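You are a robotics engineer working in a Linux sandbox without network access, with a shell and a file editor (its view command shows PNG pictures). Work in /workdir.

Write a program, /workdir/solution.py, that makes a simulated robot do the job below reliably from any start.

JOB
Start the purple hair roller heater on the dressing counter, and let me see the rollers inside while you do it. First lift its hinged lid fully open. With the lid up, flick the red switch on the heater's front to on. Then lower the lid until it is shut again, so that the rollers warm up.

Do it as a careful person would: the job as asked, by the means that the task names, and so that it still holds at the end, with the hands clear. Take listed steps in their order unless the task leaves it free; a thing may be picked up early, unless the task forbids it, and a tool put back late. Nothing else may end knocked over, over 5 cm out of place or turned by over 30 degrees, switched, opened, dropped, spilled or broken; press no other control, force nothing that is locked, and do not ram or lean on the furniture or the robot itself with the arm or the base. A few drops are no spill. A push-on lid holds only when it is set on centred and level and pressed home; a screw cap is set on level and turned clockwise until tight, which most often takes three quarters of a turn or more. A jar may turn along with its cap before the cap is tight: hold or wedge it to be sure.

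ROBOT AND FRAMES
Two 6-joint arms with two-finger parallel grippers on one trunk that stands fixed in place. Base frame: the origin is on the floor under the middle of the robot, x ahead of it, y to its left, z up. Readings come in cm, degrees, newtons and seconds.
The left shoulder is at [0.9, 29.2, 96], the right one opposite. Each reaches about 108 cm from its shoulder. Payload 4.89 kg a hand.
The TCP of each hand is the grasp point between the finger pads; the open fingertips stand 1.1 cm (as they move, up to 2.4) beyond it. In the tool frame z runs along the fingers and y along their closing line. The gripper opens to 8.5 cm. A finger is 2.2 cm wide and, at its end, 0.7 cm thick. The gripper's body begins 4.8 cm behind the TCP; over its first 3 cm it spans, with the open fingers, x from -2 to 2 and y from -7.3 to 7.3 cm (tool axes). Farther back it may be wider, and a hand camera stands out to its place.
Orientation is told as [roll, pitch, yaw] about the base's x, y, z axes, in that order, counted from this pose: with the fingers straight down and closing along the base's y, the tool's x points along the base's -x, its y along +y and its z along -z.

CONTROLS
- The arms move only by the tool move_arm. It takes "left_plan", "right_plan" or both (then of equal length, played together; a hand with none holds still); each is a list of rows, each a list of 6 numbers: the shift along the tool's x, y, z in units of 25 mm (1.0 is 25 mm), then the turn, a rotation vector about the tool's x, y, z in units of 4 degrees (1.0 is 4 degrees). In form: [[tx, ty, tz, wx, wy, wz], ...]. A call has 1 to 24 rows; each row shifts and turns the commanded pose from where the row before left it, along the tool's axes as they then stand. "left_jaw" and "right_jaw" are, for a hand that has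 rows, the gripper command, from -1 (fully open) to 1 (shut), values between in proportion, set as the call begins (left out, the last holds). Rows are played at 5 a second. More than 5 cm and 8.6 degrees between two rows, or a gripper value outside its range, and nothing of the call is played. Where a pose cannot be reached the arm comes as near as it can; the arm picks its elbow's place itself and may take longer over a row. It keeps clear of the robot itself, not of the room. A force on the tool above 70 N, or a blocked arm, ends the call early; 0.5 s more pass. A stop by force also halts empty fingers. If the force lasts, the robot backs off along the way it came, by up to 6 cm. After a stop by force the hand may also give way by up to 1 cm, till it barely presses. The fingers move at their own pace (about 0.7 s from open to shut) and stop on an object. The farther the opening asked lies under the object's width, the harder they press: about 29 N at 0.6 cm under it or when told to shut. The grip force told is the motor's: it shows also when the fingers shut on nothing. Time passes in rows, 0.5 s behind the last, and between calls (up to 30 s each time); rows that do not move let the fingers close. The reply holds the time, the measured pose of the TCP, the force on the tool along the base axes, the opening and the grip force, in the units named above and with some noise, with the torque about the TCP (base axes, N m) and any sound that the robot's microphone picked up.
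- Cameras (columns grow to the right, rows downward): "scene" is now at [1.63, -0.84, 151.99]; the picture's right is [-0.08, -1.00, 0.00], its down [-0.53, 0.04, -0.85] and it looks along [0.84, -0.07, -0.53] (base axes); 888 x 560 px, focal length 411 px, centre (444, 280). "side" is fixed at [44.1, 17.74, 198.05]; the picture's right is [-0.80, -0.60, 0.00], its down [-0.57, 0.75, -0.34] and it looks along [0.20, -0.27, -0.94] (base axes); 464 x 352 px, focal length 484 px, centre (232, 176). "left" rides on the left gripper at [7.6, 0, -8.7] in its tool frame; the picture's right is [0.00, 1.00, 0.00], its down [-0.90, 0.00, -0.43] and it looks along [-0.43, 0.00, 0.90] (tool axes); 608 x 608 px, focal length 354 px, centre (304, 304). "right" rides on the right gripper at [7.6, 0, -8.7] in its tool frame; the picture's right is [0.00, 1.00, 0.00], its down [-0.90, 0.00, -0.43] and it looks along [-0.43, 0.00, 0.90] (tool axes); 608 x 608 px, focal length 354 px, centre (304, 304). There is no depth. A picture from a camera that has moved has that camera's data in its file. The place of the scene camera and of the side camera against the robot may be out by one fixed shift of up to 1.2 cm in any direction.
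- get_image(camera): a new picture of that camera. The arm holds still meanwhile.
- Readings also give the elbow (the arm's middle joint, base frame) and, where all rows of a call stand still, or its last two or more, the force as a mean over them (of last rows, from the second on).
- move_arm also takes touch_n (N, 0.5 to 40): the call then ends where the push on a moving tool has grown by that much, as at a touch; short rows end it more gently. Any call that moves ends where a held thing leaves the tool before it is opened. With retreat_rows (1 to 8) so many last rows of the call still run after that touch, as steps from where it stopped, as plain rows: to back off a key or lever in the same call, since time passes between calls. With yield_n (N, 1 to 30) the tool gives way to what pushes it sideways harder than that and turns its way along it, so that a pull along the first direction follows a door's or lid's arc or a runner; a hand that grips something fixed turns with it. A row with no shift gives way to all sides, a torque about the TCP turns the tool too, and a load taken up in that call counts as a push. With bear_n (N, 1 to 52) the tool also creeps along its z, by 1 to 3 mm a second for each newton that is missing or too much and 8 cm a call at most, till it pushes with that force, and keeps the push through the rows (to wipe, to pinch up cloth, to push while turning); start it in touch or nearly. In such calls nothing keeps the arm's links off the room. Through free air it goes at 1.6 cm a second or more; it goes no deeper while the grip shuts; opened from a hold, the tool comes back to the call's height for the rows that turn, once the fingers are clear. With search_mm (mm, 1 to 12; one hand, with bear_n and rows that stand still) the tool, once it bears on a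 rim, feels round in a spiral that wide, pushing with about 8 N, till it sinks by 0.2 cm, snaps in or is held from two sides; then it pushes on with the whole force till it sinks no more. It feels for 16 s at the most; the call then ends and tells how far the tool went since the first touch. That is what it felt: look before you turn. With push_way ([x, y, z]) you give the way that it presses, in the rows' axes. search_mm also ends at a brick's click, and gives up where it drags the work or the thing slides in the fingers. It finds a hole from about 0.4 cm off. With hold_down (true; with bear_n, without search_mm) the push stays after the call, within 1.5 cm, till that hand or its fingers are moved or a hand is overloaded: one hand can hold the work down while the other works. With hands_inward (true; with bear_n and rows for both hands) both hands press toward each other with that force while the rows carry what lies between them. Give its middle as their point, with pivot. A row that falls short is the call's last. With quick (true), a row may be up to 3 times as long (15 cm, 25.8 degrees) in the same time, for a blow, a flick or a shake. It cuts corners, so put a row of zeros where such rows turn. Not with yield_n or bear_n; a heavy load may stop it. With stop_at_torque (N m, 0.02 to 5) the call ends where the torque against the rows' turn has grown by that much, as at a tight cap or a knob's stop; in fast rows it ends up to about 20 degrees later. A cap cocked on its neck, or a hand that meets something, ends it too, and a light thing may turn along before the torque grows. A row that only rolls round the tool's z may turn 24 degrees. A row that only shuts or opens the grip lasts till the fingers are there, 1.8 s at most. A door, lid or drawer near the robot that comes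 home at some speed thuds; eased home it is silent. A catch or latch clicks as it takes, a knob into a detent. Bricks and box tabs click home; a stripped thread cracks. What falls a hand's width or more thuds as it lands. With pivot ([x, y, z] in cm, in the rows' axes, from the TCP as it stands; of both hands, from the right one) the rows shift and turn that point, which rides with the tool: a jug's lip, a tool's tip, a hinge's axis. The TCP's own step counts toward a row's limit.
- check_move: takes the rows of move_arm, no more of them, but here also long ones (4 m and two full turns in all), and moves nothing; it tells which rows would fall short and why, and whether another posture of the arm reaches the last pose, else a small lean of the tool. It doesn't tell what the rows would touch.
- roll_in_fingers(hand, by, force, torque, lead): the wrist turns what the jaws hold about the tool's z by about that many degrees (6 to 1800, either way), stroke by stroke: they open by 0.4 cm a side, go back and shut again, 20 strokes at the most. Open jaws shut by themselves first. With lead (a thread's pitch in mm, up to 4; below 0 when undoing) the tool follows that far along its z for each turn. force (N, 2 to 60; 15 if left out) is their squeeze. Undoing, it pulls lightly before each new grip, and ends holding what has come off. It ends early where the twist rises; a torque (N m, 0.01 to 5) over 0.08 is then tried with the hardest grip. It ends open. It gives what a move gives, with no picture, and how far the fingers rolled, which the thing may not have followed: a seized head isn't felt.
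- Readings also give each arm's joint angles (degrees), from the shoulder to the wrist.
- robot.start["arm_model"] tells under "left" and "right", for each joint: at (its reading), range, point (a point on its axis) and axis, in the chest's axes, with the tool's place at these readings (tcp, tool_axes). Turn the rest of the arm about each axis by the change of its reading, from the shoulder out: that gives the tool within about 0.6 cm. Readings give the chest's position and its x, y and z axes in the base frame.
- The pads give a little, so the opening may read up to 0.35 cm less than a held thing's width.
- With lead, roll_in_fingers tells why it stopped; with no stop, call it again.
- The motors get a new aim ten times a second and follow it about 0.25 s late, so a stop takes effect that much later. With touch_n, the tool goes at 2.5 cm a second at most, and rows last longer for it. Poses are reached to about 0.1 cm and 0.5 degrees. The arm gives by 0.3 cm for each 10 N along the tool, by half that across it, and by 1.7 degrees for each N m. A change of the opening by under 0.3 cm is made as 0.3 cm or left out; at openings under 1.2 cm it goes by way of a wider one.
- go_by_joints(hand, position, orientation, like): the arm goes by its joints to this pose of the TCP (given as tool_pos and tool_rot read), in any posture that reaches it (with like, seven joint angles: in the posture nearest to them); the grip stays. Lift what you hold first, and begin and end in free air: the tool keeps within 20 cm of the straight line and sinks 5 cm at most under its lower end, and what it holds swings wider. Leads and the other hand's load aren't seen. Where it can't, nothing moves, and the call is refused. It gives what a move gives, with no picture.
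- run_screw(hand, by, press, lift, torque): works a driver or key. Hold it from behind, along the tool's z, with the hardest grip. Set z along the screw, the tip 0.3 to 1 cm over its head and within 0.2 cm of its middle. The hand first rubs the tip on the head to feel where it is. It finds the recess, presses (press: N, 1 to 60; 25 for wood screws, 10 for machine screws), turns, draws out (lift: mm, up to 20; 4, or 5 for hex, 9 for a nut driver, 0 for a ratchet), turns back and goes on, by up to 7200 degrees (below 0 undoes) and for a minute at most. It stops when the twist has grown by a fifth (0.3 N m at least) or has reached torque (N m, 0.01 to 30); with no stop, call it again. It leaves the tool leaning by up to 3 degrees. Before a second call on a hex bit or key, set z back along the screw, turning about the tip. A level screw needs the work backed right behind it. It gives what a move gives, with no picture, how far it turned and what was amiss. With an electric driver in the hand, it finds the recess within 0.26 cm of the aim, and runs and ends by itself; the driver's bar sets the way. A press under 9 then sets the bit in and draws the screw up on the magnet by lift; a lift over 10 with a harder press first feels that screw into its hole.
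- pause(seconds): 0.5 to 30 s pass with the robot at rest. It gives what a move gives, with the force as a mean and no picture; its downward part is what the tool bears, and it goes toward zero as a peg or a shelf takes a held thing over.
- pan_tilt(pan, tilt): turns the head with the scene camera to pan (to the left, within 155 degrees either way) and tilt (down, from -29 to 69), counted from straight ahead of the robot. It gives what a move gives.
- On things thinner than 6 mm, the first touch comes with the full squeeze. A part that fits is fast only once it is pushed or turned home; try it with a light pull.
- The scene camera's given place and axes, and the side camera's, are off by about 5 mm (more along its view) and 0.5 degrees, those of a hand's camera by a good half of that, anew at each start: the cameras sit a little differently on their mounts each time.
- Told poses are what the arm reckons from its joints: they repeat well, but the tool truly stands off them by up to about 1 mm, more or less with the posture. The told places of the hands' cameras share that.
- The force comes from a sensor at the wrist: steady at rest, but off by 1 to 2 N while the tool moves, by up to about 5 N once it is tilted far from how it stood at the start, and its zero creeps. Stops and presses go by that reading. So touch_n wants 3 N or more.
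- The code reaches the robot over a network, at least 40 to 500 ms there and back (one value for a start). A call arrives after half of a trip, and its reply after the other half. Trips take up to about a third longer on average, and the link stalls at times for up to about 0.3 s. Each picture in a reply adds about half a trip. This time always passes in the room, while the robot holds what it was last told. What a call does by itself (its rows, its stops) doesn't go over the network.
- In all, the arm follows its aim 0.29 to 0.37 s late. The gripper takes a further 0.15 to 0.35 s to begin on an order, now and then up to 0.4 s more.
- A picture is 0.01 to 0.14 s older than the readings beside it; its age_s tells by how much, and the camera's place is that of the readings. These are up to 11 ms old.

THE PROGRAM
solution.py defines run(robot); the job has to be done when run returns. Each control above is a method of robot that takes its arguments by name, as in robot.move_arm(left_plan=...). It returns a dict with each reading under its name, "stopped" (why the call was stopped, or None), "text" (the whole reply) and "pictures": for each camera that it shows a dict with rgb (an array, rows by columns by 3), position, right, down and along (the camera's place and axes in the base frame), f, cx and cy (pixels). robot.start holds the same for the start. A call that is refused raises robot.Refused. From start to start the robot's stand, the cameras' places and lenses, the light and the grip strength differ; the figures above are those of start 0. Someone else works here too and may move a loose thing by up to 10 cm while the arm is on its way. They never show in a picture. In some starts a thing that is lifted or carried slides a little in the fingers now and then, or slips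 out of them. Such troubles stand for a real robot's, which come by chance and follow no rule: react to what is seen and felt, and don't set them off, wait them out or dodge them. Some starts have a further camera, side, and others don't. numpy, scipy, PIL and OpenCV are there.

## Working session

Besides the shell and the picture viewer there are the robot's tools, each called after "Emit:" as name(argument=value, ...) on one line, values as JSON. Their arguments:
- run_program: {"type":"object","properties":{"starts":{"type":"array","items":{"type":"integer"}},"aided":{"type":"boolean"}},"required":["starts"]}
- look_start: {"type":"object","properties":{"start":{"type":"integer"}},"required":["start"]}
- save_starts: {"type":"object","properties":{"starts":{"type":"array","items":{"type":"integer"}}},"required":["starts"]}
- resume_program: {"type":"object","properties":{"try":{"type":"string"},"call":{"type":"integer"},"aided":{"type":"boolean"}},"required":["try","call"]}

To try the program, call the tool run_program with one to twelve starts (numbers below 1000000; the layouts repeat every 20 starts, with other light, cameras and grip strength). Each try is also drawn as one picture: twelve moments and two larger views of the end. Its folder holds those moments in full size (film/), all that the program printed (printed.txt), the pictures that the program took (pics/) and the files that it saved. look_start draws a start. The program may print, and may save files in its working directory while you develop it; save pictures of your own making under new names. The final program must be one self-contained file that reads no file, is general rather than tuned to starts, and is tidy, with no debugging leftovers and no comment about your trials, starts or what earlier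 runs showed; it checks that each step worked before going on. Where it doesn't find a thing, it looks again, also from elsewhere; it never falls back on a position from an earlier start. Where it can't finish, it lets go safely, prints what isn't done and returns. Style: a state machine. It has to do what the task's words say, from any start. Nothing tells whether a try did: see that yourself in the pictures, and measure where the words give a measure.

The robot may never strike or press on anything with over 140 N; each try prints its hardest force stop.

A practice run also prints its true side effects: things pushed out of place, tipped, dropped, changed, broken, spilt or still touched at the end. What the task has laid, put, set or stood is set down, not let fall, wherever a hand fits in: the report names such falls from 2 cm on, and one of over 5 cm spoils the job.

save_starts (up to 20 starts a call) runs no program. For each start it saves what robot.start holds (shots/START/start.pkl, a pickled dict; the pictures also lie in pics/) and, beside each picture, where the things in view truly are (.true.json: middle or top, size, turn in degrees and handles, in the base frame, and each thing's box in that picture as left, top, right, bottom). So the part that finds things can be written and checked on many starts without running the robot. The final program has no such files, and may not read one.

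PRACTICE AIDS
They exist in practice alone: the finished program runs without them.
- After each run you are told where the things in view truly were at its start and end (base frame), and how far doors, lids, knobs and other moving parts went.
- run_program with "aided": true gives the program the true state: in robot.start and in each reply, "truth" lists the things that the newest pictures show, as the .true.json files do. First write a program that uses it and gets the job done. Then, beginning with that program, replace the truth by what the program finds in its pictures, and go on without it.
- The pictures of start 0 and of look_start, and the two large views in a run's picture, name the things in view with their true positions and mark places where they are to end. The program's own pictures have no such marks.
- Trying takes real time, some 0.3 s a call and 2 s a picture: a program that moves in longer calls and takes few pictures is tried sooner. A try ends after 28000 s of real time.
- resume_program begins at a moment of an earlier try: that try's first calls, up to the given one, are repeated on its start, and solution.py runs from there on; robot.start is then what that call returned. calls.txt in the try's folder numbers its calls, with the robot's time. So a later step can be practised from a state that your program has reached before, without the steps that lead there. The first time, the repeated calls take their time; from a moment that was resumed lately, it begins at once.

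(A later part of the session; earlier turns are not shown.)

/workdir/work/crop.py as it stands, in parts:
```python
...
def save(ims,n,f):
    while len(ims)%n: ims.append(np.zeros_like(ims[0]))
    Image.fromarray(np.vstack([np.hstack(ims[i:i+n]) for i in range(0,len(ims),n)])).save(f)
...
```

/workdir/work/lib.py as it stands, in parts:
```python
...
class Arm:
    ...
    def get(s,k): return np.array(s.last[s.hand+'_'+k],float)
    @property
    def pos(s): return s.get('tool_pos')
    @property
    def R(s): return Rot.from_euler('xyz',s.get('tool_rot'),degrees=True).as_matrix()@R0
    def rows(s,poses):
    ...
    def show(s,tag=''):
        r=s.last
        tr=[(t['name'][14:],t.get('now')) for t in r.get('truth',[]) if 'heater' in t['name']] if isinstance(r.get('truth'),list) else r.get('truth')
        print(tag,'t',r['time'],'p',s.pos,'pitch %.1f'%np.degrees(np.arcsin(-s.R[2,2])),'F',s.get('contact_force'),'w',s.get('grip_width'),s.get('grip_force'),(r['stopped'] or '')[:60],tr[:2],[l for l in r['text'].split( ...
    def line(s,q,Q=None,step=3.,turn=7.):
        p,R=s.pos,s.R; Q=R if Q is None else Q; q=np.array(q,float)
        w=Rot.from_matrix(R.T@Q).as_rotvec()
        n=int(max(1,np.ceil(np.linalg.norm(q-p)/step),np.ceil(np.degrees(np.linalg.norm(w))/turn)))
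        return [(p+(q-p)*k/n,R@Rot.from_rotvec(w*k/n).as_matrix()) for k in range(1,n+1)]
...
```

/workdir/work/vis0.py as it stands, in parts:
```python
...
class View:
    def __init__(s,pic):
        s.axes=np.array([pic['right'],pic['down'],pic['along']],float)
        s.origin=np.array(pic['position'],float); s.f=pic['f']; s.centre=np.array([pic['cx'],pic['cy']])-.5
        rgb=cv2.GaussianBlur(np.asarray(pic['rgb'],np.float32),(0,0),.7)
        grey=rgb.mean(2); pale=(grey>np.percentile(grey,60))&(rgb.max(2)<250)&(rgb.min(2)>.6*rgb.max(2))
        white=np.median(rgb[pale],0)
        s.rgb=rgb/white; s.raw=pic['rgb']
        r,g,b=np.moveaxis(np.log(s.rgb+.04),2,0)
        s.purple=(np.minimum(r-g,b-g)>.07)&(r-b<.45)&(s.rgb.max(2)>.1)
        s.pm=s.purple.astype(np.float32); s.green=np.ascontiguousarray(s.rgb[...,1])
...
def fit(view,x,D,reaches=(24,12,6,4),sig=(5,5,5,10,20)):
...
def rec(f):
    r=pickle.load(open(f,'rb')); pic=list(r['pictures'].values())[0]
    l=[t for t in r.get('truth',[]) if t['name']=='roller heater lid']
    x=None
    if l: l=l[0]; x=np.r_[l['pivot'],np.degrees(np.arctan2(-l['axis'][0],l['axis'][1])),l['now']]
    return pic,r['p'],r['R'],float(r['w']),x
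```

View /workdir/work/z.png

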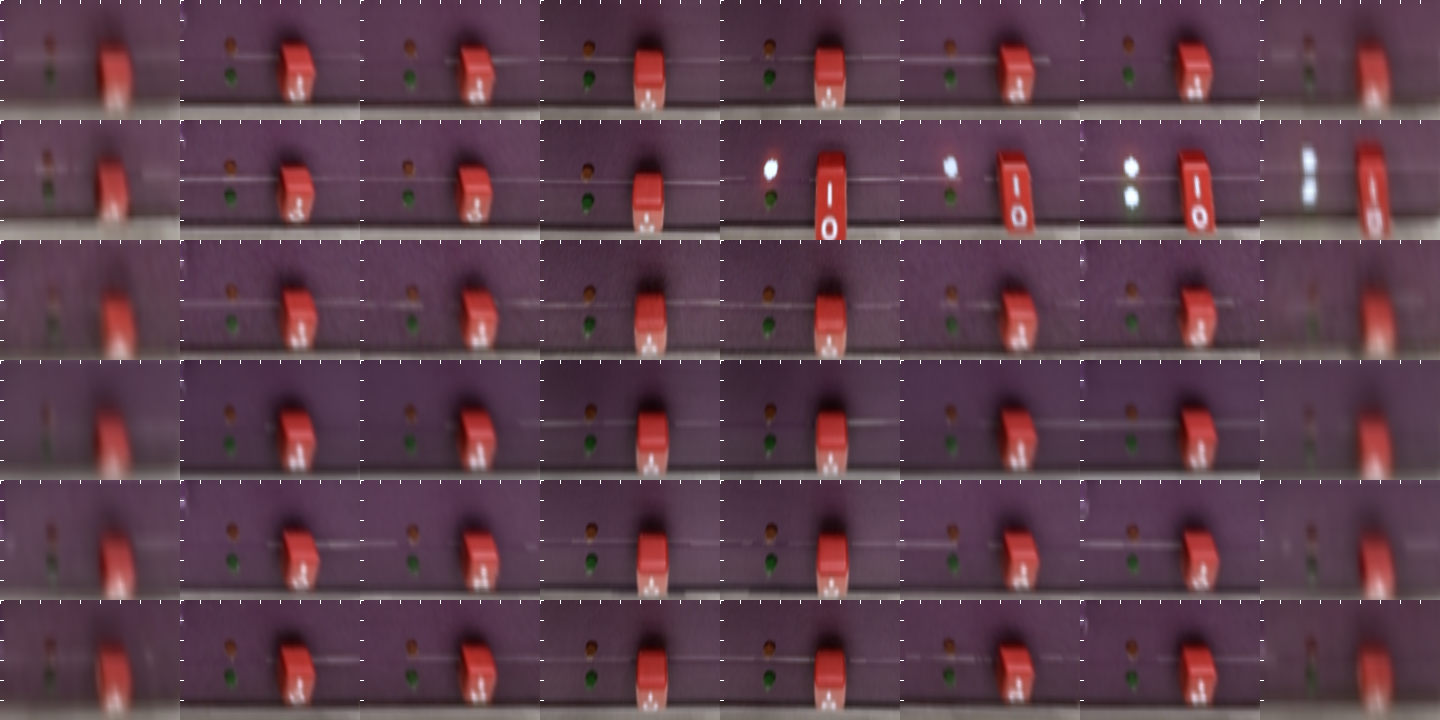

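View /workdir/work/z2.png

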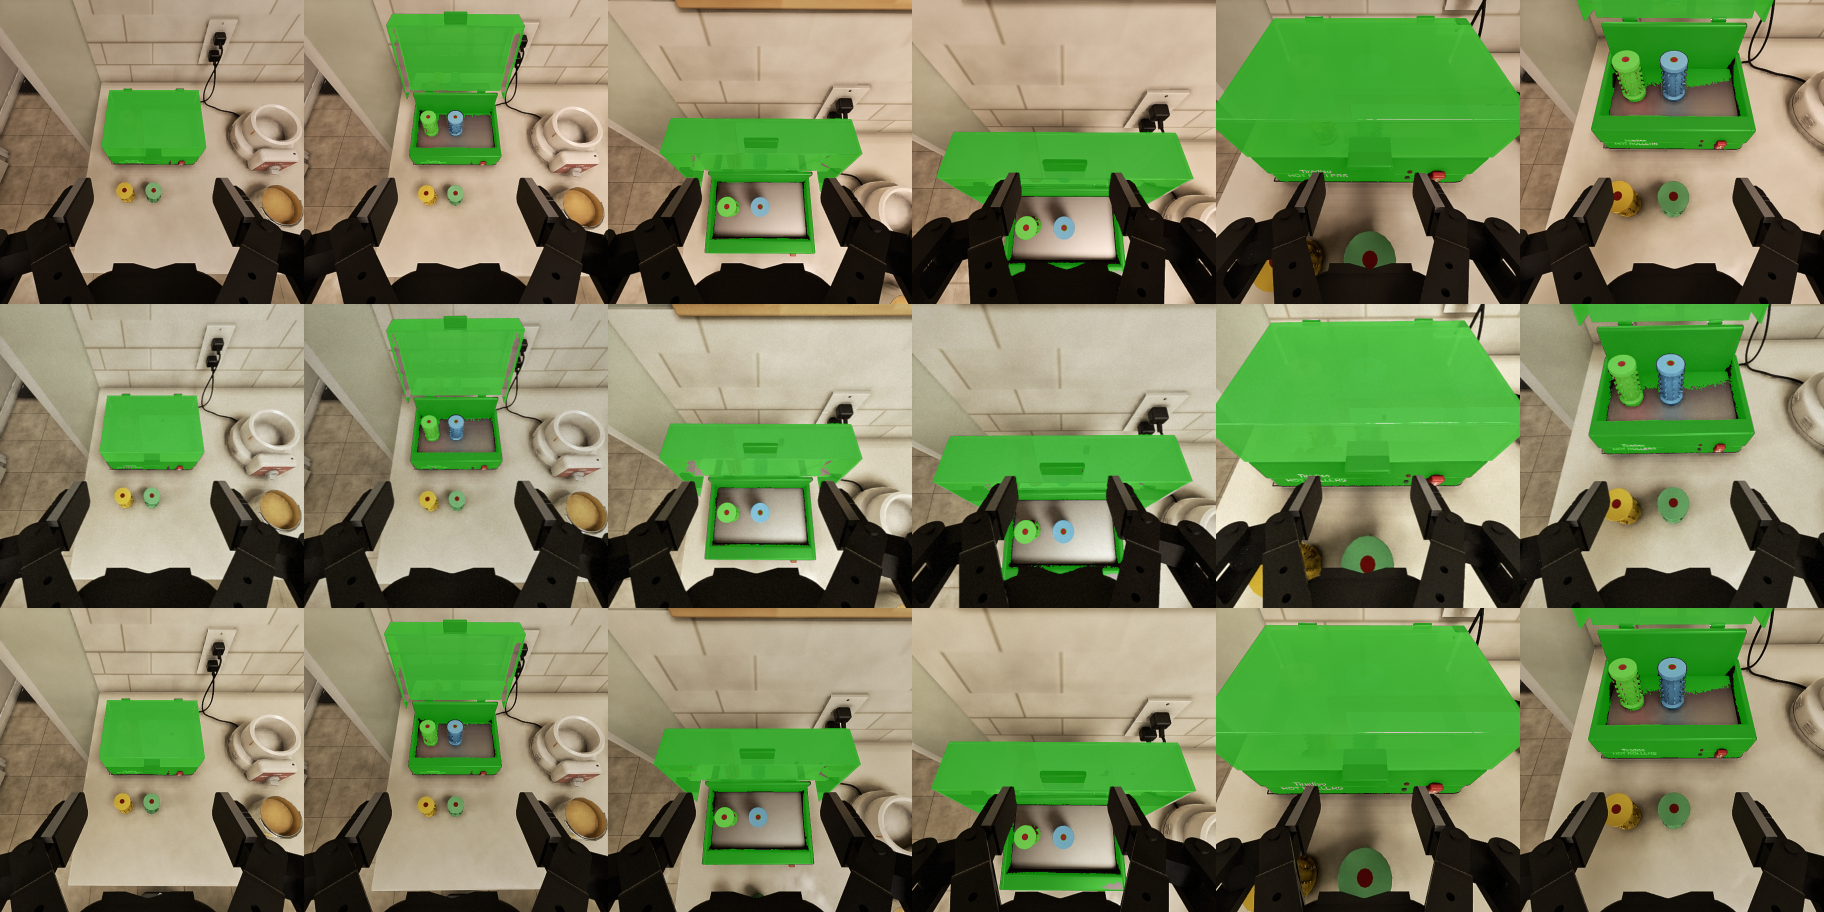

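```bash
cd /workdir; cat > work/main.py <<'E'
"""Starts the hair roller heater: lid fully open, red switch on, lid shut again.

Lengths are in cm, angles in degrees, forces in N. The heater's own frame has its origin in
the middle of the hinge, x toward its back, y to the left and z up. A heater pose is the
array [x, y, z, yaw, lid angle] in the base frame.
"""
from collections import Counter
from itertools import product

import cv2
import numpy as np
from scipy.ndimage import gaussian_filter1d
from scipy.optimize import least_squares
from scipy.spatial.transform import Rotation

# The heater's shape, as boxes: (part of the lid?, low corner, high corner) with the lid shut.
YAW, LID = 3, 4
BOXES = [
    (False, (-17.0, -11.85, -11.7), (-0.1, 11.85, -5.3)),   # body
    (False, (-1.2, -11.3, -5.3), (-0.2, 11.3, -0.45)),      # back wall
    (True, (-17.1, -12.0, -0.25), (-0.1, 12.0, 0.05)),      # lid: top
    (True, (-17.1, -12.0, -5.05), (-16.8, 12.0, 0.05)),     # lid: front
    (True, (-17.1, 11.7, -5.05), (-0.1, 12.0, 0.05)),       # lid: left side
    (True, (-17.1, -12.0, -5.05), (-0.1, -11.7, 0.05)),     # lid: right side
    (True, (-18.75, -2.0, -4.6), (-17.1, 2.0, -4.0)),       # lid: tab
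]
TAB = np.array([-18.15, 0.0, -4.3])         # where the pads pinch the tab
TAB_WIDTH = 4.0
ROCKER = np.array([-17.1, -7.5, -8.8])      # the switch's pivot
ROCKER_FACE = 0.93                          # how far its "on" half stands out while it is off
LAMP = np.array([-17.15, -4.5, -8.2])       # glows while the heater is on
LID_OPEN, LID_SHUT = 100.0, 0.0
LID_TOLERANCE = 1.5

# The hand, in the tool frame.
JAW_OPEN = 8.5
PAD = np.array([0.05, 0.0, 1.85])           # the spot of the pads that holds the tab
FINGER_TIP = np.array([1.1, 0.0, 2.4])      # upper edge of the shut fingers' tip

# Places of the TCP to look from, in the heater's frame.
SURVEY_PLACES = [(-32.6, 0, 24.8), (-40, 0, 30), (-36, 9, 27), (-36, -9, 27)]
FRONT_PLACE = (-28.3, 0, 4.7)
LOOK_PITCH = 40.0
HEAD_SWEEP = [(0, 35), (30, 35), (-30, 35), (0, 15), (0, 55), (65, 35), (-65, 35)]

MAX_VISITS = 12                             # of any one state


# ---------------------------------------------------------------------------- geometry

def turn(axis, degrees):
    return Rotation.from_euler(axis, degrees, degrees=True).as_matrix()


def unit(vector):
    return vector / np.linalg.norm(vector, axis=-1, keepdims=True)


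def part_axes(pose, on_lid):
    body = turn("z", pose[YAW])
    return body @ turn("y", pose[LID]) if on_lid else body


def place(pose, points, on_lid=False):
    """Points of the heater's frame in the base frame."""
    return np.asarray(points, float) @ part_axes(pose, on_lid).T + pose[:3]


def with_lid(pose, angle):
    return np.append(pose[:LID], angle)


def hand_axes(pitch, yaw):
    """Tool axes for fingers that point along yaw and down by pitch, with the camera on top."""
    level = np.array([[0.0, 0.0, 1.0], [0.0, -1.0, 0.0], [1.0, 0.0, 0.0]])
    return turn("z", yaw) @ turn("y", pitch) @ level


# ---------------------------------------------------------------------------- vision

class View:
    """A picture in balanced colours, with its camera."""

    def __init__(self, picture):
        self.axes = np.array([picture["right"], picture["down"], picture["along"]], float)
        self.origin = np.array(picture["position"], float)
        self.f = picture["f"]
        self.centre = np.array([picture["cx"], picture["cy"]]) - 0.5
        rgb = cv2.GaussianBlur(np.asarray(picture["rgb"], np.float32), (0, 0), 0.7)
        grey = rgb.mean(2)
        pale = (grey > np.percentile(grey, 60)) & (rgb.max(2) < 250) & (rgb.min(2) > 0.6 * rgb.max(2))
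        self.rgb = rgb / (np.median(rgb[pale], 0) if pale.any() else 255)
        r, g, b = np.moveaxis(np.log(self.rgb + 0.04), 2, 0)
        lit = self.rgb.max(2) > 0.1
        self.purple = ((np.minimum(r - g, b - g) > 0.07) & (r - b < 0.45) & lit).astype(np.float32)
        self.red = ((np.minimum(r - g, r - b) > 0.6) & lit).astype(np.float32)
        self.green = np.ascontiguousarray(self.rgb[..., 1])

    def to_camera(self, points):
        return (points - self.origin) @ self.axes.T

    def to_pixels(self, seen):
        return self.centre + self.f * seen[..., :2] / np.maximum(seen[..., 2:], 0.1)

    def project(self, points):
        return self.to_pixels(self.to_camera(points))

    def ray(self, pixel):
        return np.append((pixel - self.centre) / self.f, 1.0) @ self.axes

    def shows(self, points):
        pixels, size = self.project(points), np.array(self.green.shape[::-1])
        return ((pixels > 4) & (pixels < size - 5)).all(-1) & (self.to_camera(points)[..., 2] > 3)

    def around(self, layer, point, radius):
        """The values of a layer within a radius (cm) of a point."""
        rows, columns = np.indices(layer.shape)
        u, v = self.project(point)
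        reach = max(self.f * radius / self.to_camera(point)[2], 1.0)
        return layer[np.hypot(columns - u, rows - v) <= reach]


def profiles(layer, pixels, normals, steps):
    """A layer sampled along the normal through each pixel."""
    at = (pixels[:, None] + steps[None, :, None] * normals[:, None]).astype(np.float32)
    return cv2.remap(layer, at[..., 0], at[..., 1], cv2.INTER_LINEAR, borderMode=cv2.BORDER_REPLICATE)


def steepest_rise(samples, steps, near, within):
    """Where each profile brightens most, to a fraction of a pixel, and how steeply."""
    slope = np.gradient(samples, axis=1)
    allowed = abs(steps[None] - near[:, None]) <= within
    at = np.clip(np.where(allowed, slope, -1).argmax(1), 1, len(steps) - 2)
    before, peak, after = (slope[np.arange(len(at)), at + k] for k in (-1, 0, 1))
    shift = 0.5 * (before - after) / np.minimum(before - 2 * peak + after, -1e-6)
    return steps[at] + np.clip(shift, -0.5, 0.5), peak


def outline(view, pose):
    """The heater's outline from this view: points in its own frame, which of them lie on the
    lid, and the outward normals in the picture."""
    found = []
    for on_lid, low, high in BOXES:
        low, high, axes = np.array(low), np.array(high), part_axes(pose, on_lid)
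        eye = (view.origin - pose[:3]) @ axes
        for along, upper_i, upper_j in product(range(3), (False, True), (False, True)):
            i, j = (along + 1) % 3, (along + 2) % 3
            count = int((high[along] - low[along] - 0.8) / 0.5)
            faces_i = eye[i] > high[i] if upper_i else eye[i] < low[i]
            faces_j = eye[j] > high[j] if upper_j else eye[j] < low[j]
            if count < 1 or faces_i == faces_j:
                continue
            edge = np.empty((count, 3))
            edge[:, along] = np.linspace(low[along] + 0.6, high[along] - 0.6, count)
            edge[:, i] = high[i] if upper_i else low[i]
            edge[:, j] = high[j] if upper_j else low[j]
            outward = unit(np.cross(edge[0] - eye, np.eye(3)[along]))
            outward = axes @ outward * np.sign(outward @ (edge[0] - (low + high) / 2))
            found.append((edge, np.full(count, on_lid), np.tile(outward, (count, 1))))
    points, on_lid, outward = (np.concatenate(column) for column in zip(*found))
    world = place_mixed(pose, points, on_lid)
    free = view.shows(world)
    for box_on_lid, low, high in BOXES:
        axes = part_axes(pose, box_on_lid)
        eye = (view.origin - pose[:3]) @ axes
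        rays = (world + 0.06 * outward - view.origin) @ axes + 1e-9
        to_low, to_high = (low - eye) / rays, (high - eye) / rays
        free &= np.minimum(to_low, to_high).max(1) > np.maximum(to_low, to_high).min(1)
    return points[free], on_lid[free], unit(outward[free] @ view.axes[:2].T)


def place_mixed(pose, points, on_lid):
    return np.where(on_lid[:, None], place(pose, points, True), place(pose, points))


def purple_edges(view, pixels, normals, reach):
    """Where the purple ends along each normal, and whether such an edge is there at all."""
    steps = np.arange(-reach - 5.0, reach + 6)
    purple = profiles(view.purple, pixels, normals, steps)
    green = profiles(view.green, pixels, normals, steps)
    fall = -5 * gaussian_filter1d(purple, 2, axis=1, order=1) * (1 - 0.4 * abs(steps) / reach)
    fall[:, abs(steps) > reach] = 0
    rows, at = np.arange(len(pixels)), np.clip(fall.argmax(1), 5, len(steps) - 6)
    offset, slope = steepest_rise(green, steps, steps[at], 2)
    clear = (fall[rows, at] > 0.45) & (slope > 0.025) & (green[rows, at + 4] > green[rows, at - 3] + 0.06)
    return pixels + normals * offset[:, None], clear


def fit_outline(view, guess, lid_spread=3.0):
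    """Refines a pose on the heater's edges. Gives it with the share of the outline that fits."""
    pose, spread = guess, np.array([5.0, 5.0, 5.0, 10.0, lid_spread])
    for reach in (24, 12, 6, 4):
        points, on_lid, normals = outline(view, pose)
        if len(points) < 40:
            return guess, 0.0
        edges, clear = purple_edges(view, view.project(place_mixed(pose, points, on_lid)), normals, reach)

        def misses(trial):
            return ((view.project(place_mixed(trial, points, on_lid)) - edges) * normals).sum(1)[clear]

        pose = least_squares(lambda trial: np.append(misses(trial), (trial - guess) / spread), pose,
                             loss="cauchy", f_scale=reach / 5).x
    return pose, np.sum(abs(misses(pose)) < 1.5) / len(points)


def purple_blobs(view):
    """The largest purple patches, with their holes filled."""
    mask = cv2.morphologyEx(view.purple, cv2.MORPH_OPEN, np.ones((3, 3)))
    mask = cv2.morphologyEx(mask, cv2.MORPH_CLOSE, np.ones((9, 9))).astype(np.uint8)
    contours = cv2.findContours(mask, cv2.RETR_EXTERNAL, cv2.CHAIN_APPROX_SIMPLE)[0]
    largest = sorted(contours, key=cv2.contourArea, reverse=True)[:3]
    return [cv2.fillPoly(np.zeros_like(mask), [c], 1) for c in largest if cv2.contourArea(c) > 600]


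def silhouette(view, pose):
    mask = np.zeros(view.green.shape, np.uint8)
    for on_lid, low, high in BOXES:
        corners = view.project(place(pose, list(product(*zip(low, high))), on_lid))
        cv2.fillConvexPoly(mask, cv2.convexHull(np.round(corners).astype(np.int32)), 1)
    return mask


def area_and_middle(mask):
    moments = cv2.moments(mask, True)
    area = max(moments["m00"], 1.0)
    return area, np.array([moments["m10"], moments["m01"]]) / area


def lay_over(view, blob, yaw, lid):
    """Moves a heater of this yaw and lid angle until it covers a blob. Gives pose and overlap."""
    area, middle = area_and_middle(blob)
    pose = np.array([0.0, 0.0, 0.0, yaw, lid])
    centre = place(pose, (-8.5, 0, -5.5))
    aim, depth = middle, view.f * 22 / np.sqrt(area)
    for _ in range(4):
        pose[:3] = view.origin + depth * view.ray(aim) - centre
        drawn = silhouette(view, pose)
        drawn_area, drawn_middle = area_and_middle(drawn)
        aim = aim + middle - drawn_middle
        depth *= np.clip(np.sqrt(drawn_area / area), 0.7, 1.4)
    return pose, np.count_nonzero(drawn & blob) / np.count_nonzero(drawn | blob)


def shows_switch(view, pose):
    face = place(pose, ROCKER - [ROCKER_FACE, 0, 0])
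    return bool(view.shows(face)) and view.around(view.red, face, 1.2).mean() > 0.1


def lamp_glows(view, pose):
    lamp = place(pose, LAMP)
    return bool(view.shows(lamp)) and view.around(view.green, lamp, 0.4).max() > 0.75


def search(view):
    """The pose of the heater, wherever it is in the picture and however its lid stands, or None."""
    for blob in purple_blobs(view):
        guesses = [lay_over(view, blob, yaw, lid) for yaw in range(-45, 46, 15) for lid in range(0, 101, 20)]
        guesses.sort(key=lambda guess: -guess[1])
        fits = [fit_outline(view, guess, lid_spread=20.0) for guess, _ in guesses[:5]]
        pose, share = max(fits, key=lambda fit: fit[1])
        pose, share = fit_outline(view, pose)
        if share > 0.5 and shows_switch(view, pose):
            return pose
    return None


def finger_edges(width):
    """Edges of the open fingers' ends in the tool frame: points, directions and outward ways."""
    found = []
    for side in (-1, 1):
        y = side * width / 2
        for start, end, outward, count in (
                ((0.7, y, 1.09), (-0.6, y, 1.09), (0, -side, 1), 12),
                ((-1.06, y, 0.2), (-1.06, y, -2.0), (-1, -side, 0), 16),
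                ((1.1, y + side * 0.2, 0.77), (1.1, y + side * 0.55, 0.77), (1, 0, 1), 8)):
            found.append((np.linspace(start, end, count), np.tile(np.subtract(end, start), (count, 1)),
                          np.tile(outward, (count, 1))))
    return (np.concatenate(column) for column in zip(*found))


def camera_shift(view, tcp, tool_axes, width):
    """How far the hand's camera stands off its told place, in its own axes, as the open fingers
    in its picture show it. Gives that with the share of their edges that fits."""
    points, directions, outward = finger_edges(width)
    seen, ahead, beside = (view.to_camera(p @ tool_axes.T + tcp)
                           for p in (points, points + 0.01 * directions, points + 0.01 * outward))
    tangents = view.to_pixels(ahead) - view.to_pixels(seen)
    normals = unit(tangents[:, ::-1] * [1, -1])
    normals *= np.sign(((view.to_pixels(beside) - view.to_pixels(seen)) * normals).sum(1))[:, None]
    shift = np.zeros(3)
    for reach, layer, loss in ((25, np.log(view.green + 0.15), "soft_l1"),
                               (8, np.log(view.green + 0.15), "cauchy"), (3, view.green, "cauchy")):
        pixels, steps = view.to_pixels(seen - shift), np.arange(-reach - 3.0, reach + 4)
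        offset, slope = steepest_rise(profiles(layer, pixels, normals, steps), steps, np.zeros(len(seen)), reach)
        edges = pixels + normals * offset[:, None]

        def misses(trial):
            return ((view.to_pixels(seen - trial) - edges) * normals).sum(1)[slope > 0.03]

        shift = least_squares(lambda trial: np.append(misses(trial), trial), shift,
                              loss=loss, f_scale=max(1, reach / 8)).x
    return shift, np.sum(abs(misses(shift)) < 1.5) / len(seen)


# ---------------------------------------------------------------------------- the arm

class Arm:
    """One arm with its hand camera. Moves take poses (TCP, tool axes) in the base frame."""

    STILL = [0.0] * 6

    def __init__(self, robot, side):
        self.robot, self.side, self.reply = robot, side, robot.start
        self.home = self.tcp
        self.shift, self.shift_share = np.zeros(3), 0.0

    def reading(self, name):
        return np.array(self.reply[f"{self.side}_{name}"], float)

    @property
    def tcp(self):
        return self.reading("tool_pos")

    @property
    def axes(self):
        return turn("xyz", self.reading("tool_rot")) @ np.diag([-1.0, 1.0, -1.0])

    @property
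    def force(self):
        return self.reading("contact_force")

    @property
    def width(self):
        return float(self.reading("grip_width"))

    def heard(self, sound):
        return any(line.startswith("heard") and sound in line for line in self.reply["text"].splitlines())

    def rows(self, poses):
        rows, (tcp, axes) = [], (self.tcp, self.axes)
        for next_tcp, next_axes in poses:
            rotation = Rotation.from_matrix(axes.T @ next_axes).as_rotvec(degrees=True)
            rows.append([*(axes.T @ (next_tcp - tcp) / 2.5).tolist(), *(rotation / 4).tolist()])
            tcp, axes = next_tcp, next_axes
        return rows

    def play(self, rows, width=None, **options):
        """Plays rows; tells whether they ran to their end."""
        if width is not None:
            options[f"{self.side}_jaw"] = 1 - 2 * width / JAW_OPEN
        self.reply = self.robot.move_arm(**{f"{self.side}_plan": rows}, **options)
        return not self.reply["stopped"]

    def follow(self, poses, **options):
        """Goes through poses and comes to rest, so that force and pictures are steady."""
        for first in range(0, len(poses), 22):
            if not self.play(self.rows(poses[first:first + 22]) + [self.STILL] * 2, **options):
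                return False
        return True

    def go(self, tcp, axes, step=3.0, **options):
        """Goes in a straight line; tells whether it got there."""
        start, start_axes = self.tcp, self.axes
        rotation = Rotation.from_matrix(start_axes.T @ axes).as_rotvec()
        count = int(max(np.linalg.norm(tcp - start) / step, np.degrees(np.linalg.norm(rotation)) / 7)) + 1
        poses = [(start + (tcp - start) * part, start_axes @ Rotation.from_rotvec(rotation * part).as_matrix())
                 for part in np.linspace(0, 1, count + 1)[1:]]
        return self.follow(poses, **options) and np.linalg.norm(self.tcp - tcp) < 0.5

    def back_off(self, distance, step=1.0):
        return self.go(self.tcp - distance * self.axes[:, 2], self.axes, step)

    def set_jaws(self, width):
        self.play([self.STILL] * 5, width)

    def roll_half_turn(self):
        """Brings the camera to the far side of the hand, the way round that the wrist allows."""
        way = 1 if self.reading("joint angles")[-1] * (1 if self.side == "left" else -1) > 0 else -1
        return self.play([[0, 0, 0, 0, 0, way * 22.5 / 4]] * 8)

    def look(self):
        """A view from the hand; with open fingers it also corrects the camera's place."""
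        view = View(self.robot.get_image(camera=self.side)["pictures"][self.side])
        if self.width > JAW_OPEN - 0.2 and self.shift_share < 0.9:
            shift, share = camera_shift(view, self.tcp, self.axes, self.width)
            if share > max(self.shift_share, 0.6):
                self.shift, self.shift_share = shift, share
        view.origin += self.shift @ view.axes
        return view


# ---------------------------------------------------------------------------- the job

class Job:
    """The state machine. Each state is a method that returns the next one, or None at the end."""

    def __init__(self, robot):
        self.robot = robot
        self.arm = None
        self.heater = None          # pose, as last seen
        self.opened = False         # the lid was seen fully open
        self.on = False             # the lamp was seen to glow
        self.finished = False
        self.at_heater = False      # the fingers are on it or just in front of it
        self.presses = 0
        self.free_force = None      # the force reading just before a grip

    def run(self):
        state, visits = self.find, Counter()
        while state:
            visits[state] += 1
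            if visits[state] > MAX_VISITS:
                print(f"Giving up: too many attempts at '{state.__name__}'.")
                break
            try:
                state = state()
            except self.robot.Refused as refusal:
                print(f"Giving up: a move was refused ({refusal}).")
                break
        if not self.finished:
            self.let_go()
        self.report()

    # -- poses and checks

    @property
    def lid_goal(self):
        return LID_SHUT if self.on and self.opened else LID_OPEN

    def lid_is(self, angle):
        return abs(self.heater[LID] - angle) < LID_TOLERANCE

    def looking_pose(self, where):
        return place(self.heater, where), hand_axes(LOOK_PITCH, self.heater[YAW])

    def tab_pose(self, angle, back=0.0):
        """The hand on the tab at this lid angle. The tab swivels between the pads as the lid turns."""
        axes = hand_axes(np.interp(angle, (LID_SHUT, LID_OPEN), (34, 45)), self.heater[YAW])
        return place(with_lid(self.heater, angle), TAB, True) - axes @ (PAD + [0, 0, back]), axes

    def switch_pose(self, out, up):
        """The hand with its finger tip so far out from and above the rocker's pivot."""
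        axes = hand_axes(46, self.heater[YAW])
        return place(self.heater, ROCKER + [-out, 0, up]) - axes @ FINGER_TIP, axes

    def track(self, lid_in_view=True):
        """Looks from close by and refines the heater's pose. Gives the view, or None where the
        heater is not where it was."""
        view = self.arm.look()
        pose, share = fit_outline(view, self.heater, 3.0 if lid_in_view else 0.01)
        change = abs(pose - self.heater)
        if share < 0.3 or change[:3].max() > 1.0 or change[3:].max() > 3.0:
            print("The heater is not where it was; looking again.")
            return None
        self.heater = pose
        return view

    def withdraw(self):
        if self.at_heater:
            self.arm.back_off(3, step=0.6)
            self.arm.back_off(5, step=2.5)
            self.at_heater = False

    def let_go(self):
        if self.at_heater:
            try:
                if self.arm.width > 1:
                    self.arm.set_jaws(TAB_WIDTH + 2.5)
                self.withdraw()
            except self.robot.Refused:
                print("The hand could not be drawn back.")

    def report(self):
        if self.finished:
            print("Done: the lid was opened, the heater switched on and the lid shut again.")
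        elif self.heater is None:
            print("Not done: the heater was not found.")
        else:
            steps = (("opening the lid fully", self.opened), ("switching on", self.on), ("shutting the lid", False))
            print("Not done: " + ", ".join(step for step, done in steps if not done) + ".")

    # -- states

    def find(self):
        """Finds the heater with the head camera, turning the head until it shows."""
        for head in [None] + HEAD_SWEEP:
            if head:
                self.robot.pan_tilt(pan=head[0], tilt=head[1])
            pose = search(View(self.robot.get_image(camera="scene")["pictures"]["scene"]))
            if pose is not None:
                self.heater = pose
                return self.survey if self.arm else self.prepare
        print("The heater does not show from the head.")
        return None

    def prepare(self):
        """Moves the farther hand aside and turns the nearer one's camera up."""
        work, idle = ("left", "right") if self.heater[1] > 0 else ("right", "left")
        self.arm, other = Arm(self.robot, work), Arm(self.robot, idle)
        other.go(other.tcp + [0, 15 if idle == "left" else -15, 0], other.axes)
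        return self.survey if self.arm.roll_half_turn() else None

    def survey(self):
        """Sees the whole heater from above its front and picks the next step from its lid."""
        self.withdraw()
        for where in SURVEY_PLACES:
            self.arm.go(*self.looking_pose(where), width=JAW_OPEN)
            pose = search(self.arm.look())
            if pose is not None:
                self.heater = pose
                self.opened |= self.lid_is(LID_OPEN)
                print(f"The lid stands at {pose[LID]:.1f} degrees.")
                return self.read_lamp if self.lid_is(self.lid_goal) else self.reach_tab
        self.arm.go(self.arm.home, self.arm.axes)
        return self.find

    def reach_tab(self):
        """Brings the open fingers to both sides of the tab, looking again on the way."""
        for back in (8, 3):
            if not (self.arm.go(*self.tab_pose(self.heater[LID], back), width=TAB_WIDTH + 2.5) and self.track()):
                return self.survey
        self.at_heater = True
        arrived = self.arm.go(*self.tab_pose(self.heater[LID]), step=0.3, touch_n=4)
        return self.grip if arrived else self.survey

    def grip(self):
        self.free_force = self.arm.force
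        self.arm.set_jaws(TAB_WIDTH - 0.5)
        return self.swing if self.holds_tab() else self.release

    def holds_tab(self):
        return abs(self.arm.width - TAB_WIDTH) < 0.3

    def swing(self):
        """Leads the lid round its hinge in short arcs that get slower toward the end. After each
        the hand gives way to what it feels across the arc, so that the heater is not dragged."""
        angle, goal, give = self.heater[LID], self.lid_goal, np.zeros(3)
        while angle != goal:
            load = (self.arm.force - self.free_force) @ part_axes(with_lid(self.heater, angle), True)
            if not self.holds_tab() or np.linalg.norm(load) > 20:
                print("The lid does not follow the hand; letting go.")
                break
            spoke = unit(TAB)
            give += np.clip(0.015 * (spoke * (spoke @ load) + [0, load[1], 0]), -0.15, 0.15)
            left = abs(goal - angle)
            reached = goal if left <= 2 else angle + np.sign(goal - angle) * min(8, left * 0.6)
            poses = []
            for between in np.linspace(angle, reached, 9 if reached == goal else 5)[1:]:
                tcp, axes = self.tab_pose(between)
                poses.append((tcp + part_axes(with_lid(self.heater, between), True) @ give, axes))
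            if not self.arm.follow(poses):
                break
            angle = reached
        self.heater[LID] = angle
        return self.release

    def release(self):
        self.arm.set_jaws(TAB_WIDTH + 2.5)
        return self.survey

    def read_lamp(self):
        """Looks at the heater's front, with the lid just seen fully open or shut."""
        shut = self.lid_is(LID_SHUT)
        self.arm.go(*self.looking_pose(FRONT_PLACE), width=JAW_OPEN)
        view = self.track(lid_in_view=shut)
        if not view:
            return self.survey
        self.on = lamp_glows(view, self.heater)
        print(f"The lamp is {'on' if self.on else 'off'}.")
        if self.on:
            return self.leave if shut else self.survey
        return self.survey if shut else self.reach_switch

    def reach_switch(self):
        """Brings the shut fingers' tip in front of the rocker's upper half."""
        self.arm.go(*self.switch_pose(4, 3), width=0.0)
        view = self.track(lid_in_view=False)
        return self.press if view and shows_switch(view, self.heater) else self.survey

    def press(self):
        """Feels for the rocker and rolls it over: its upper half goes in and a little up."""
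        up = (0.55, 0.4, 0.65)[self.presses % 3]
        self.presses += 1
        self.at_heater = True
        self.arm.go(*self.switch_pose(ROCKER_FACE + 0.7, up), step=0.8)
        rest = self.arm.force
        self.arm.go(*self.switch_pose(ROCKER_FACE - 0.4, up), step=0.08, touch_n=3)
        stroke = part_axes(self.heater, False) @ [0.2, 0.0, 0.14]
        for _ in range(4):
            if self.arm.heard("click") or np.linalg.norm(self.arm.force - rest) > 15:
                break
            self.arm.go(self.arm.tcp + stroke, self.arm.axes, step=0.08)
        self.withdraw()
        return self.read_lamp

    def leave(self):
        self.finished = True
        self.arm.go(*self.looking_pose(SURVEY_PLACES[0]))
        return None


def run(robot):
    Job(robot).run()
E
cat > work/t4.py <<'E'
import sys,time,pickle,json,numpy as np
sys.path.insert(0,'/workdir/work')
import main as M
from vis0 import rec
np.set_printoptions(precision=2,suppress=True,linewidth=170)
for s in range(20):
    d=pickle.load(open(f'/workdir/shots/{s}/start.pkl','rb'))
    T=json.load(open(f'/workdir/shots/{s}/pics/000_scene.true.json'))
    T=T if isinstance(T,list) else T.get('things',T)
    l=[t for t in T if t['name']=='roller heater lid'][0]
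    t0=time.time(); v=M.View(d['pictures']['scene']); p=M.search(v); dt=time.time()-t0
    if p is None: print(s,None); continue
    face=M.place(p,M.ROCKER-[.93,0,0])
    print(s,p-np.r_[l['pivot'],0,0],'share %.2f'%M.fit_outline(v,p)[1],'red %.2f'%v.around(v.red,face,1.2).mean(),'%.1fs'%dt,len(M.purple_blobs(v)))
E
python3 work/t4.py
```

```text
0 [-1.43 -1.26 -0.16 -0.4  -0.44] share 0.96 red 0.41 0.5s 1
1 [ 0.32  0.72  0.34 -0.21 -1.09] share 0.87 red 0.48 0.4s 1
2 [ 0.01 -1.53 -0.6  -0.26 -0.63] share 0.93 red 0.45 0.4s 1
3 [-0.08  1.18  0.3   0.89 -0.71] share 0.97 red 0.44 0.4s 1
4 [-0.49 -0.03  0.23  0.   -0.5 ] share 0.84 red 0.44 0.4s 1
5 [ 0.81 -0.16 -0.1  -0.14 -0.82] share 0.93 red 0.35 0.4s 1
6 [-1.83  0.37  0.53  0.05 -0.44] share 0.96 red 0.50 0.4s 1
7 [ 0.23  0.01  0.34 -0.71 -0.49] share 0.98 red 0.31 0.4s 1
8 [ 0.51 -0.33  0.85 -0.19 -0.98] share 0.93 red 0.47 0.4s 1
9 [ 0.89  0.3  -0.47 -0.2  -0.73] share 0.99 red 0.46 0.4s 1
10 [ 0.01  1.09 -0.03 -0.17 -0.54] share 0.96 red 0.57 0.4s 1
11 [-0.06  0.69  0.35 -0.01 -0.82] share 0.98 red 0.52 0.4s 1
12 [-0.05 -1.23 -0.43 -0.24 -0.46] share 0.99 red 0.53 0.4s 1
13 [-0.55 -0.21 -0.42  0.15 -0.34] share 0.96 red 0.46 0.4s 1
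14 [ 0.24 -0.1   0.01 -0.17 -1.09] share 0.96 red 0.52 0.4s 1
15 [ 0.03  0.72  0.81 -0.14 -0.88] share 0.98 red 0.59 0.4s 1
16 [-1.25  0.23 -0.54 -0.34 -0.17] share 0.84 red 0.59 0.4s 1
17 [-0.73 -0.39 -0.11 -0.3  -0.57] share 0.96 red 0.51 0.4s 1
18 [-0.73 -0.56 -0.12 -0.57 -0.24] share 0.93 red 0.47 0.4s 1
19 [ 0.06  1.11 -0.12 -0.05 -0.78] share 0.98 red 0.44 0.4s 1
```

```bash
cd /workdir; cat > work/t5.py <<'E'
import sys,time,pickle,json,numpy as np
sys.path.insert(0,'/workdir/work')
import main as M
from vis0 import rec
np.set_printoptions(precision=2,suppress=True,linewidth=170)
rng=np.random.default_rng(0)
bad={}
for s in range(1,7):
    pic,p,R,w,x=rec(f'/workdir/runs/006_start{s}/survey0.pkl'); sh,q=M.camera_shift(M.View(pic),p,R,w); print(s,sh,q)
    def get(n):
        pic,p,R,w,x=rec(f'/workdir/runs/006_start{s}/{n}.pkl'); v=M.View(pic); v.origin+=sh@v.axes; return v,x
    for n in('survey0','survey1','survey2','survey3'):
        v,x=get(n); t0=time.time(); y=M.search(v)
        print('  ',n,None if y is None else (y-x,'%.2f red %.2f'%(M.fit_outline(v,y)[1],v.around(v.red,M.place(y,M.ROCKER-[.93,0,0]),1.2).mean())),'%.1fs'%(time.time()-t0))
    print('   lamp',['%.2f'%v.around(v.green,M.place(x,M.LAMP),.4).max() for v,x in map(get,('front0','front1','swpre','swpost','front2','front3','survey3'))])
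    for n in('front0','openpre','near','shutpre','front1','swpre'):
        v,x=get(n)
        for k in range(8):
            a=rng.uniform(0,7); d=rng.uniform(1.2,10); g=x+[d*np.cos(a),d*np.sin(a),0,rng.normal()*5*(k%2),0]
            y,q=M.fit_outline(v,g,0.01 if n in('front1','swpre') else 3); c=abs(y-g)
            ok=not(q<.3 or c[:3].max()>1 or c[3:].max()>3)
            err=abs(y-x)[:3].max()
            bad.setdefault(n,[]).append((q,err,ok,c[:3].max()))
for n,b in bad.items():
    b=np.array(b); print(n,'accepted wrong',((b[:,2]>0)&(b[:,1]>.3)).sum(),'max share when wrong',b[b[:,1]>.3,0].max(),'with small change',b[(b[:,1]>.3)&(b[:,3]<1),0],'converged',(b[:,1]<.3).mean())
E
python3 work/t5.py
```

```text
1 [-0.17  0.13 -0.42] 0.9722222222222222
   survey0 (array([ 0.11,  0.03,  0.04, -0.06,  0.06]), '0.91 red 0.28') 0.3s
   survey1 (array([ 0.03,  0.03,  0.05, -0.14, -0.36]), '0.71 red 0.28') 0.3s
   survey2 (array([ 0.05,  0.02,  0.07, -0.01, -0.29]), '0.76 red 0.26') 0.3s
   survey3 (array([ 0.11,  0.08, -0.02, -0.08,  0.15]), '0.91 red 0.28') 0.3s
   lamp ['0.40', '0.38', '0.40', '0.39', '0.46', '0.31', '0.42']
2 [ 0.32  0.21 -0.34] 0.9861111111111112
   survey0 (array([ 0.16,  0.09,  0.07, -0.03, -0.04]), '0.92 red 0.27') 0.3s
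   survey1 (array([ 0.09,  0.1 ,  0.09, -0.32, -0.41]), '0.75 red 0.25') 0.3s
   survey2 (array([ 0.13,  0.03,  0.14, -0.18, -0.47]), '0.74 red 0.30') 0.4s
   survey3 (array([ 0.15,  0.06,  0.1 ,  0.07, -0.21]), '0.93 red 0.32') 0.3s
   lamp ['0.56', '0.39', '0.45', '1.31', '1.19', '1.35', '1.29']
3 [ 0.02  0.15 -0.22] 0.9722222222222222
   survey0 (array([-0.07, -0.03, -0.17,  0.12,  0.44]), '0.91 red 0.26') 0.3s
   survey1 (array([-0.15,  0.07, -0.1 ,  0.71,  0.04]), '0.72 red 0.27') 0.3s
   survey2 (array([-0.13, -0.03, -0.09,  0.24,  0.05]), '0.72 red 0.26') 0.3s
   survey3 (array([ 0.  ,  0.02, -0.17,  0.22,  0.4 ]), '0.92 red 0.24') 0.3s
   lamp ['0.42', '0.45', '0.42', '0.45', '0.44', '0.42', '0.39']
4 [-0.03  0.07  0.03] 1.0
   survey0 (array([-0.01,  0.23, -0.18,  0.03,  0.43]), '0.92 red 0.24') 0.3s
   survey1 (array([-0.12,  0.15, -0.14, -0.15,  0.1 ]), '0.73 red 0.28') 0.3s
   survey2 (array([-0.1 ,  0.13, -0.13, -0.14, -0.04]), '0.74 red 0.26') 0.3s
   survey3 (array([-0.11,  0.18, -0.16,  0.15,  0.41]), '0.93 red 0.27') 0.3s
   lamp ['0.31', '0.29', '0.33', '0.33', '0.33', '0.36', '0.36']
5 [ 0.07 -0.31  0.06] 0.9305555555555556
   survey0 (array([-0.03, -0.12, -0.05, -0.32,  0.3 ]), '0.91 red 0.24') 0.3s
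   survey1 (array([-0.11, -0.14,  0.01, -0.3 , -0.13]), '0.74 red 0.24') 0.4s
   survey2 (array([-0.1 , -0.13,  0.02, -0.27, -0.13]), '0.74 red 0.26') 0.4s
   survey3 (array([-0.05, -0.08, -0.06, -0.31,  0.36]), '0.91 red 0.24') 0.3s
   lamp ['0.34', '0.40', '0.51', '0.42', '0.43', '0.45', '0.38']
6 [ 0.15 -0.13  0.16] 0.9861111111111112
   survey0 (array([ 0.07,  0.04,  0.  , -0.08,  0.16]), '0.89 red 0.27') 0.3s
   survey1 (array([ 0.03,  0.01,  0.05,  0.12, -0.36]), '0.71 red 0.28') 0.3s
   survey2 (array([ 0.08,  0.04,  0.05, -0.22, -0.27]), '0.75 red 0.31') 0.3s
   survey3 (array([ 0.09, -0.03,  0.02, -0.03,  0.19]), '0.89 red 0.28') 0.3s
   lamp ['0.36', '0.36', '0.45', '0.42', '0.47', '0.36', '0.32']
front0 accepted wrong 1 max share when wrong 0.39543726235741444 with small change [0.28 0.   0.   0.   0.29 0.   0.32 0.23 0.02 0.27 0.23 0.24 0.   0.24 0.24 0.25] converged 0.3125
openpre accepted wrong 2 max share when wrong 0.41509433962264153 with small change [0.04 0.28 0.   0.   0.   0.25 0.   0.   0.13 0.   0.   0.3  0.3  0.   0.31] converged 0.2916666666666667
near accepted wrong 0 max share when wrong 0.5036144578313253 with small change [0.25 0.12 0.24] converged 0.2708333333333333
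shutpre accepted wrong 0 max share when wrong 0.24688279301745636 with small change [0.   0.09 0.   0.   0.   0.03 0.02 0.01 0.01 0.01 0.01 0.   0.01 0.   0.01 0.02 0.02] converged 0.2708333333333333
front1 accepted wrong 0 max share when wrong 0.40384615384615385 with small change [0.27 0.02] converged 0.3958333333333333
swpre accepted wrong 1 max share when wrong 0.6083333333333333 with small change [0.   0.   0.01 0.01 0.   0.   0.   0.   0.   0.   0.   0.   0.   0.   0.   0.   0.   0.   0.   0.   0.   0.01 0.23 0.47 0.   0.   0.29 0.43 0.   0.01 0.   0.   0.42
 0.   0.  ] converged 0.08333333333333333
```

```bash
cd /workdir; python3 - <<'E'
s=open('work/main.py').read()
s=s.replace('''    """Refines a pose on the heater's edges. Gives it with the share of the outline that fits."""''','''    """Refines a pose on the heater's edges. Gives it with the share of the outline that fits,
    leaving out what the black gripper hides."""''')
s=s.replace('''        edges, clear = purple_edges(view, view.project(place_mixed(pose, points, on_lid)), normals, reach)
''','''        pixels = view.project(place_mixed(pose, points, on_lid))
        edges, clear = purple_edges(view, pixels, normals, reach)
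''')
s=s.replace('''    return pose, np.sum(abs(misses(pose)) < 1.5) / len(points)


def purple_blobs''','''    hidden = (profiles(view.green, pixels, normals, np.array([4.0]))[:, 0] < 0.2) & ~clear
    return pose, np.sum(abs(misses(pose)) < 1.5) / max(np.sum(~hidden), 100)


def purple_blobs''')
open('work/main.py','w').write(s)
E
cat > work/t5.py <<'E'
import sys,time,pickle,json,numpy as np
sys.path.insert(0,'/workdir/work')
import main as M
from vis0 import rec
np.set_printoptions(precision=2,suppress=True,linewidth=170)
rng=np.random.default_rng(0)
bad={};good={}
for s in range(1,7):
    pic,p,R,w,x=rec(f'/workdir/runs/006_start{s}/survey0.pkl'); sh,q=M.camera_shift(M.View(pic),p,R,w)
    def get(n):
        pic,p,R,w,x=rec(f'/workdir/runs/006_start{s}/{n}.pkl'); v=M.View(pic); v.origin+=sh@v.axes; return v,x
    for n in('survey0','survey1','front0','openpre','shutpost8','near','shutpre','front1','swpre'):
        v,x=get(n)
        sp=0.01 if n in('front1','swpre') else 3
        good.setdefault(n,[]).append(M.fit_outline(v,x+[.2,.2,.2,.5,0],sp)[1])
        for k in range(24):
            a=rng.uniform(0,7); d=rng.uniform(1.2,10); g=x+[d*np.cos(a),d*np.sin(a),0,rng.normal()*5*(k%2),0]
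            y,q=M.fit_outline(v,g,sp); c=abs(y-g)
            ok=not(c[:3].max()>1 or c[3:].max()>3)
            err=abs(y-x)[:3].max()
            bad.setdefault(n,[]).append((q,err,ok,c[:3].max()))
for n,b in bad.items():
    b=np.array(b); print(n,np.array(good[n]),'wrong+small change',np.sort(b[(b[:,1]>.3)&(b[:,2]>0),0])[-4:],'max share when wrong',np.sort(b[b[:,1]>.3,0])[-3:])
E
python3 work/t5.py
```

```text
survey0 [0.91 0.92 0.91 0.92 0.91 0.89] wrong+small change [0.2  0.21 0.24 0.24] max share when wrong [0.42 0.44 0.46]
survey1 [0.73 0.78 0.74 0.75 0.76 0.73] wrong+small change [0.   0.02 0.26] max share when wrong [0.38 0.38 0.41]
front0 [0.87 0.89 0.87 0.89 0.9  0.9 ] wrong+small change [0.35 0.35 0.36 0.36] max share when wrong [0.36 0.37 0.37]
openpre [0.87 0.83 0.83 0.87 0.87 0.86] wrong+small change [0.39 0.41 0.43 0.43] max share when wrong [0.43 0.43 0.46]
shutpost8 [0.87 0.9  0.87 0.86 0.89 0.87] wrong+small change [0.29 0.29 0.29 0.29] max share when wrong [0.31 0.31 0.37]
near [0.63 0.62 0.6  0.6  0.64 0.64] wrong+small change [0.02 0.03 0.1  0.17] max share when wrong [0.57 0.57 0.58]
shutpre [0.58 0.6  0.7  0.8  0.73 0.77] wrong+small change [0.02 0.03 0.03 0.14] max share when wrong [0.37 0.38 0.51]
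front1 [0.81 0.79 0.76 0.85 0.81 0.81] wrong+small change [0.21 0.34 0.35 0.36] max share when wrong [0.46 0.47 0.49]
swpre [0.67 0.64 0.61 0.67 0.65 0.64] wrong+small change [0.34 0.34 0.35 0.38] max share when wrong [0.38 0.39 0.4 ]
```

```bash
cd /workdir; cat > work/t6.py <<'E'
import sys,time,pickle,json,numpy as np,cv2
sys.path.insert(0,'/workdir/work')
import main as M
from vis0 import rec
from PIL import Image
np.set_printoptions(precision=3,suppress=True,linewidth=170)
rng=np.random.default_rng(0)
bad={};good={};ims=[]
def stray(v,y):
    sil=cv2.dilate(M.silhouette(v,y),np.ones((7,7)))
    return (v.purple*(1-sil)).sum()/v.purple.sum()
for s in range(1,7):
    pic,p,R,w,x=rec(f'/workdir/runs/006_start{s}/survey0.pkl'); sh,q=M.camera_shift(M.View(pic),p,R,w)
    def get(n):
        pic,p,R,w,x=rec(f'/workdir/runs/006_start{s}/{n}.pkl'); v=M.View(pic); v.origin+=sh@v.axes; return v,x,pic
    for n in('survey0','survey1','front0','openpre','near','shutpre','front1','swpre'):
        v,x,pic=get(n)
        sp=0.01 if n in('front1','swpre') else 3
        y,q=M.fit_outline(v,x+[.2,.2,.2,.5,0],sp)
        good.setdefault(n,[]).append(stray(v,y))
        if s in(1,2) and n in('near','shutpre','swpre'):
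            im=pic['rgb'].copy(); P,L,N=M.outline(v,y); px=v.project(M.place_mixed(y,P,L)); e,c=M.purple_edges(v,px,N,4)
            ok=c&(np.linalg.norm(e-px,axis=1)<1.5)
            for a,o,cc in zip(px,ok,c): cv2.circle(im,tuple(np.round(a).astype(int)),1,(0,255,0) if o else (255,255,0) if cc else (255,0,0),-1)
            ims.append(im)
        for k in range(24):
            a=rng.uniform(0,7); d=rng.uniform(1.2,10); g=x+[d*np.cos(a),d*np.sin(a),0,rng.normal()*5*(k%2),0]
            y,q=M.fit_outline(v,g,sp); c=abs(y-g)
            ok=not(c[:3].max()>1 or c[3:].max()>3)
            err=abs(y-x)[:3].max()
            bad.setdefault(n,[]).append((q,err,ok,stray(v,y)))
for n,b in bad.items():
    b=np.array(b); print(n,np.array(good[n]),'wrong+small change',np.sort(b[(b[:,1]>.3)&(b[:,2]>0)&(b[:,0]>.25),3])[:4])
Image.fromarray(np.vstack([np.hstack(ims[:3]),np.hstack(ims[3:])])).save('/workdir/work/z.png')
E
python3 work/t6.py
```

```text
survey0 [0. 0. 0. 0. 0. 0.] wrong+small change [0.218 0.302]
survey1 [0. 0. 0. 0. 0. 0.] wrong+small change []
front0 [0.001 0.001 0.001 0.001 0.001 0.001] wrong+small change [0.087 0.088 0.1   0.1  ]
openpre [0.    0.001 0.001 0.    0.001 0.   ] wrong+small change [0.134 0.165 0.258 0.286]
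near [0. 0. 0. 0. 0. 0.] wrong+small change [0.174]
shutpre [0. 0. 0. 0. 0. 0.] wrong+small change [0.269]
front1 [0.001 0.001 0.001 0.001 0.001 0.001] wrong+small change [0.076 0.077 0.206 0.207]
swpre [0. 0. 0. 0. 0. 0.] wrong+small change [0. 0. 0. 0.]
```

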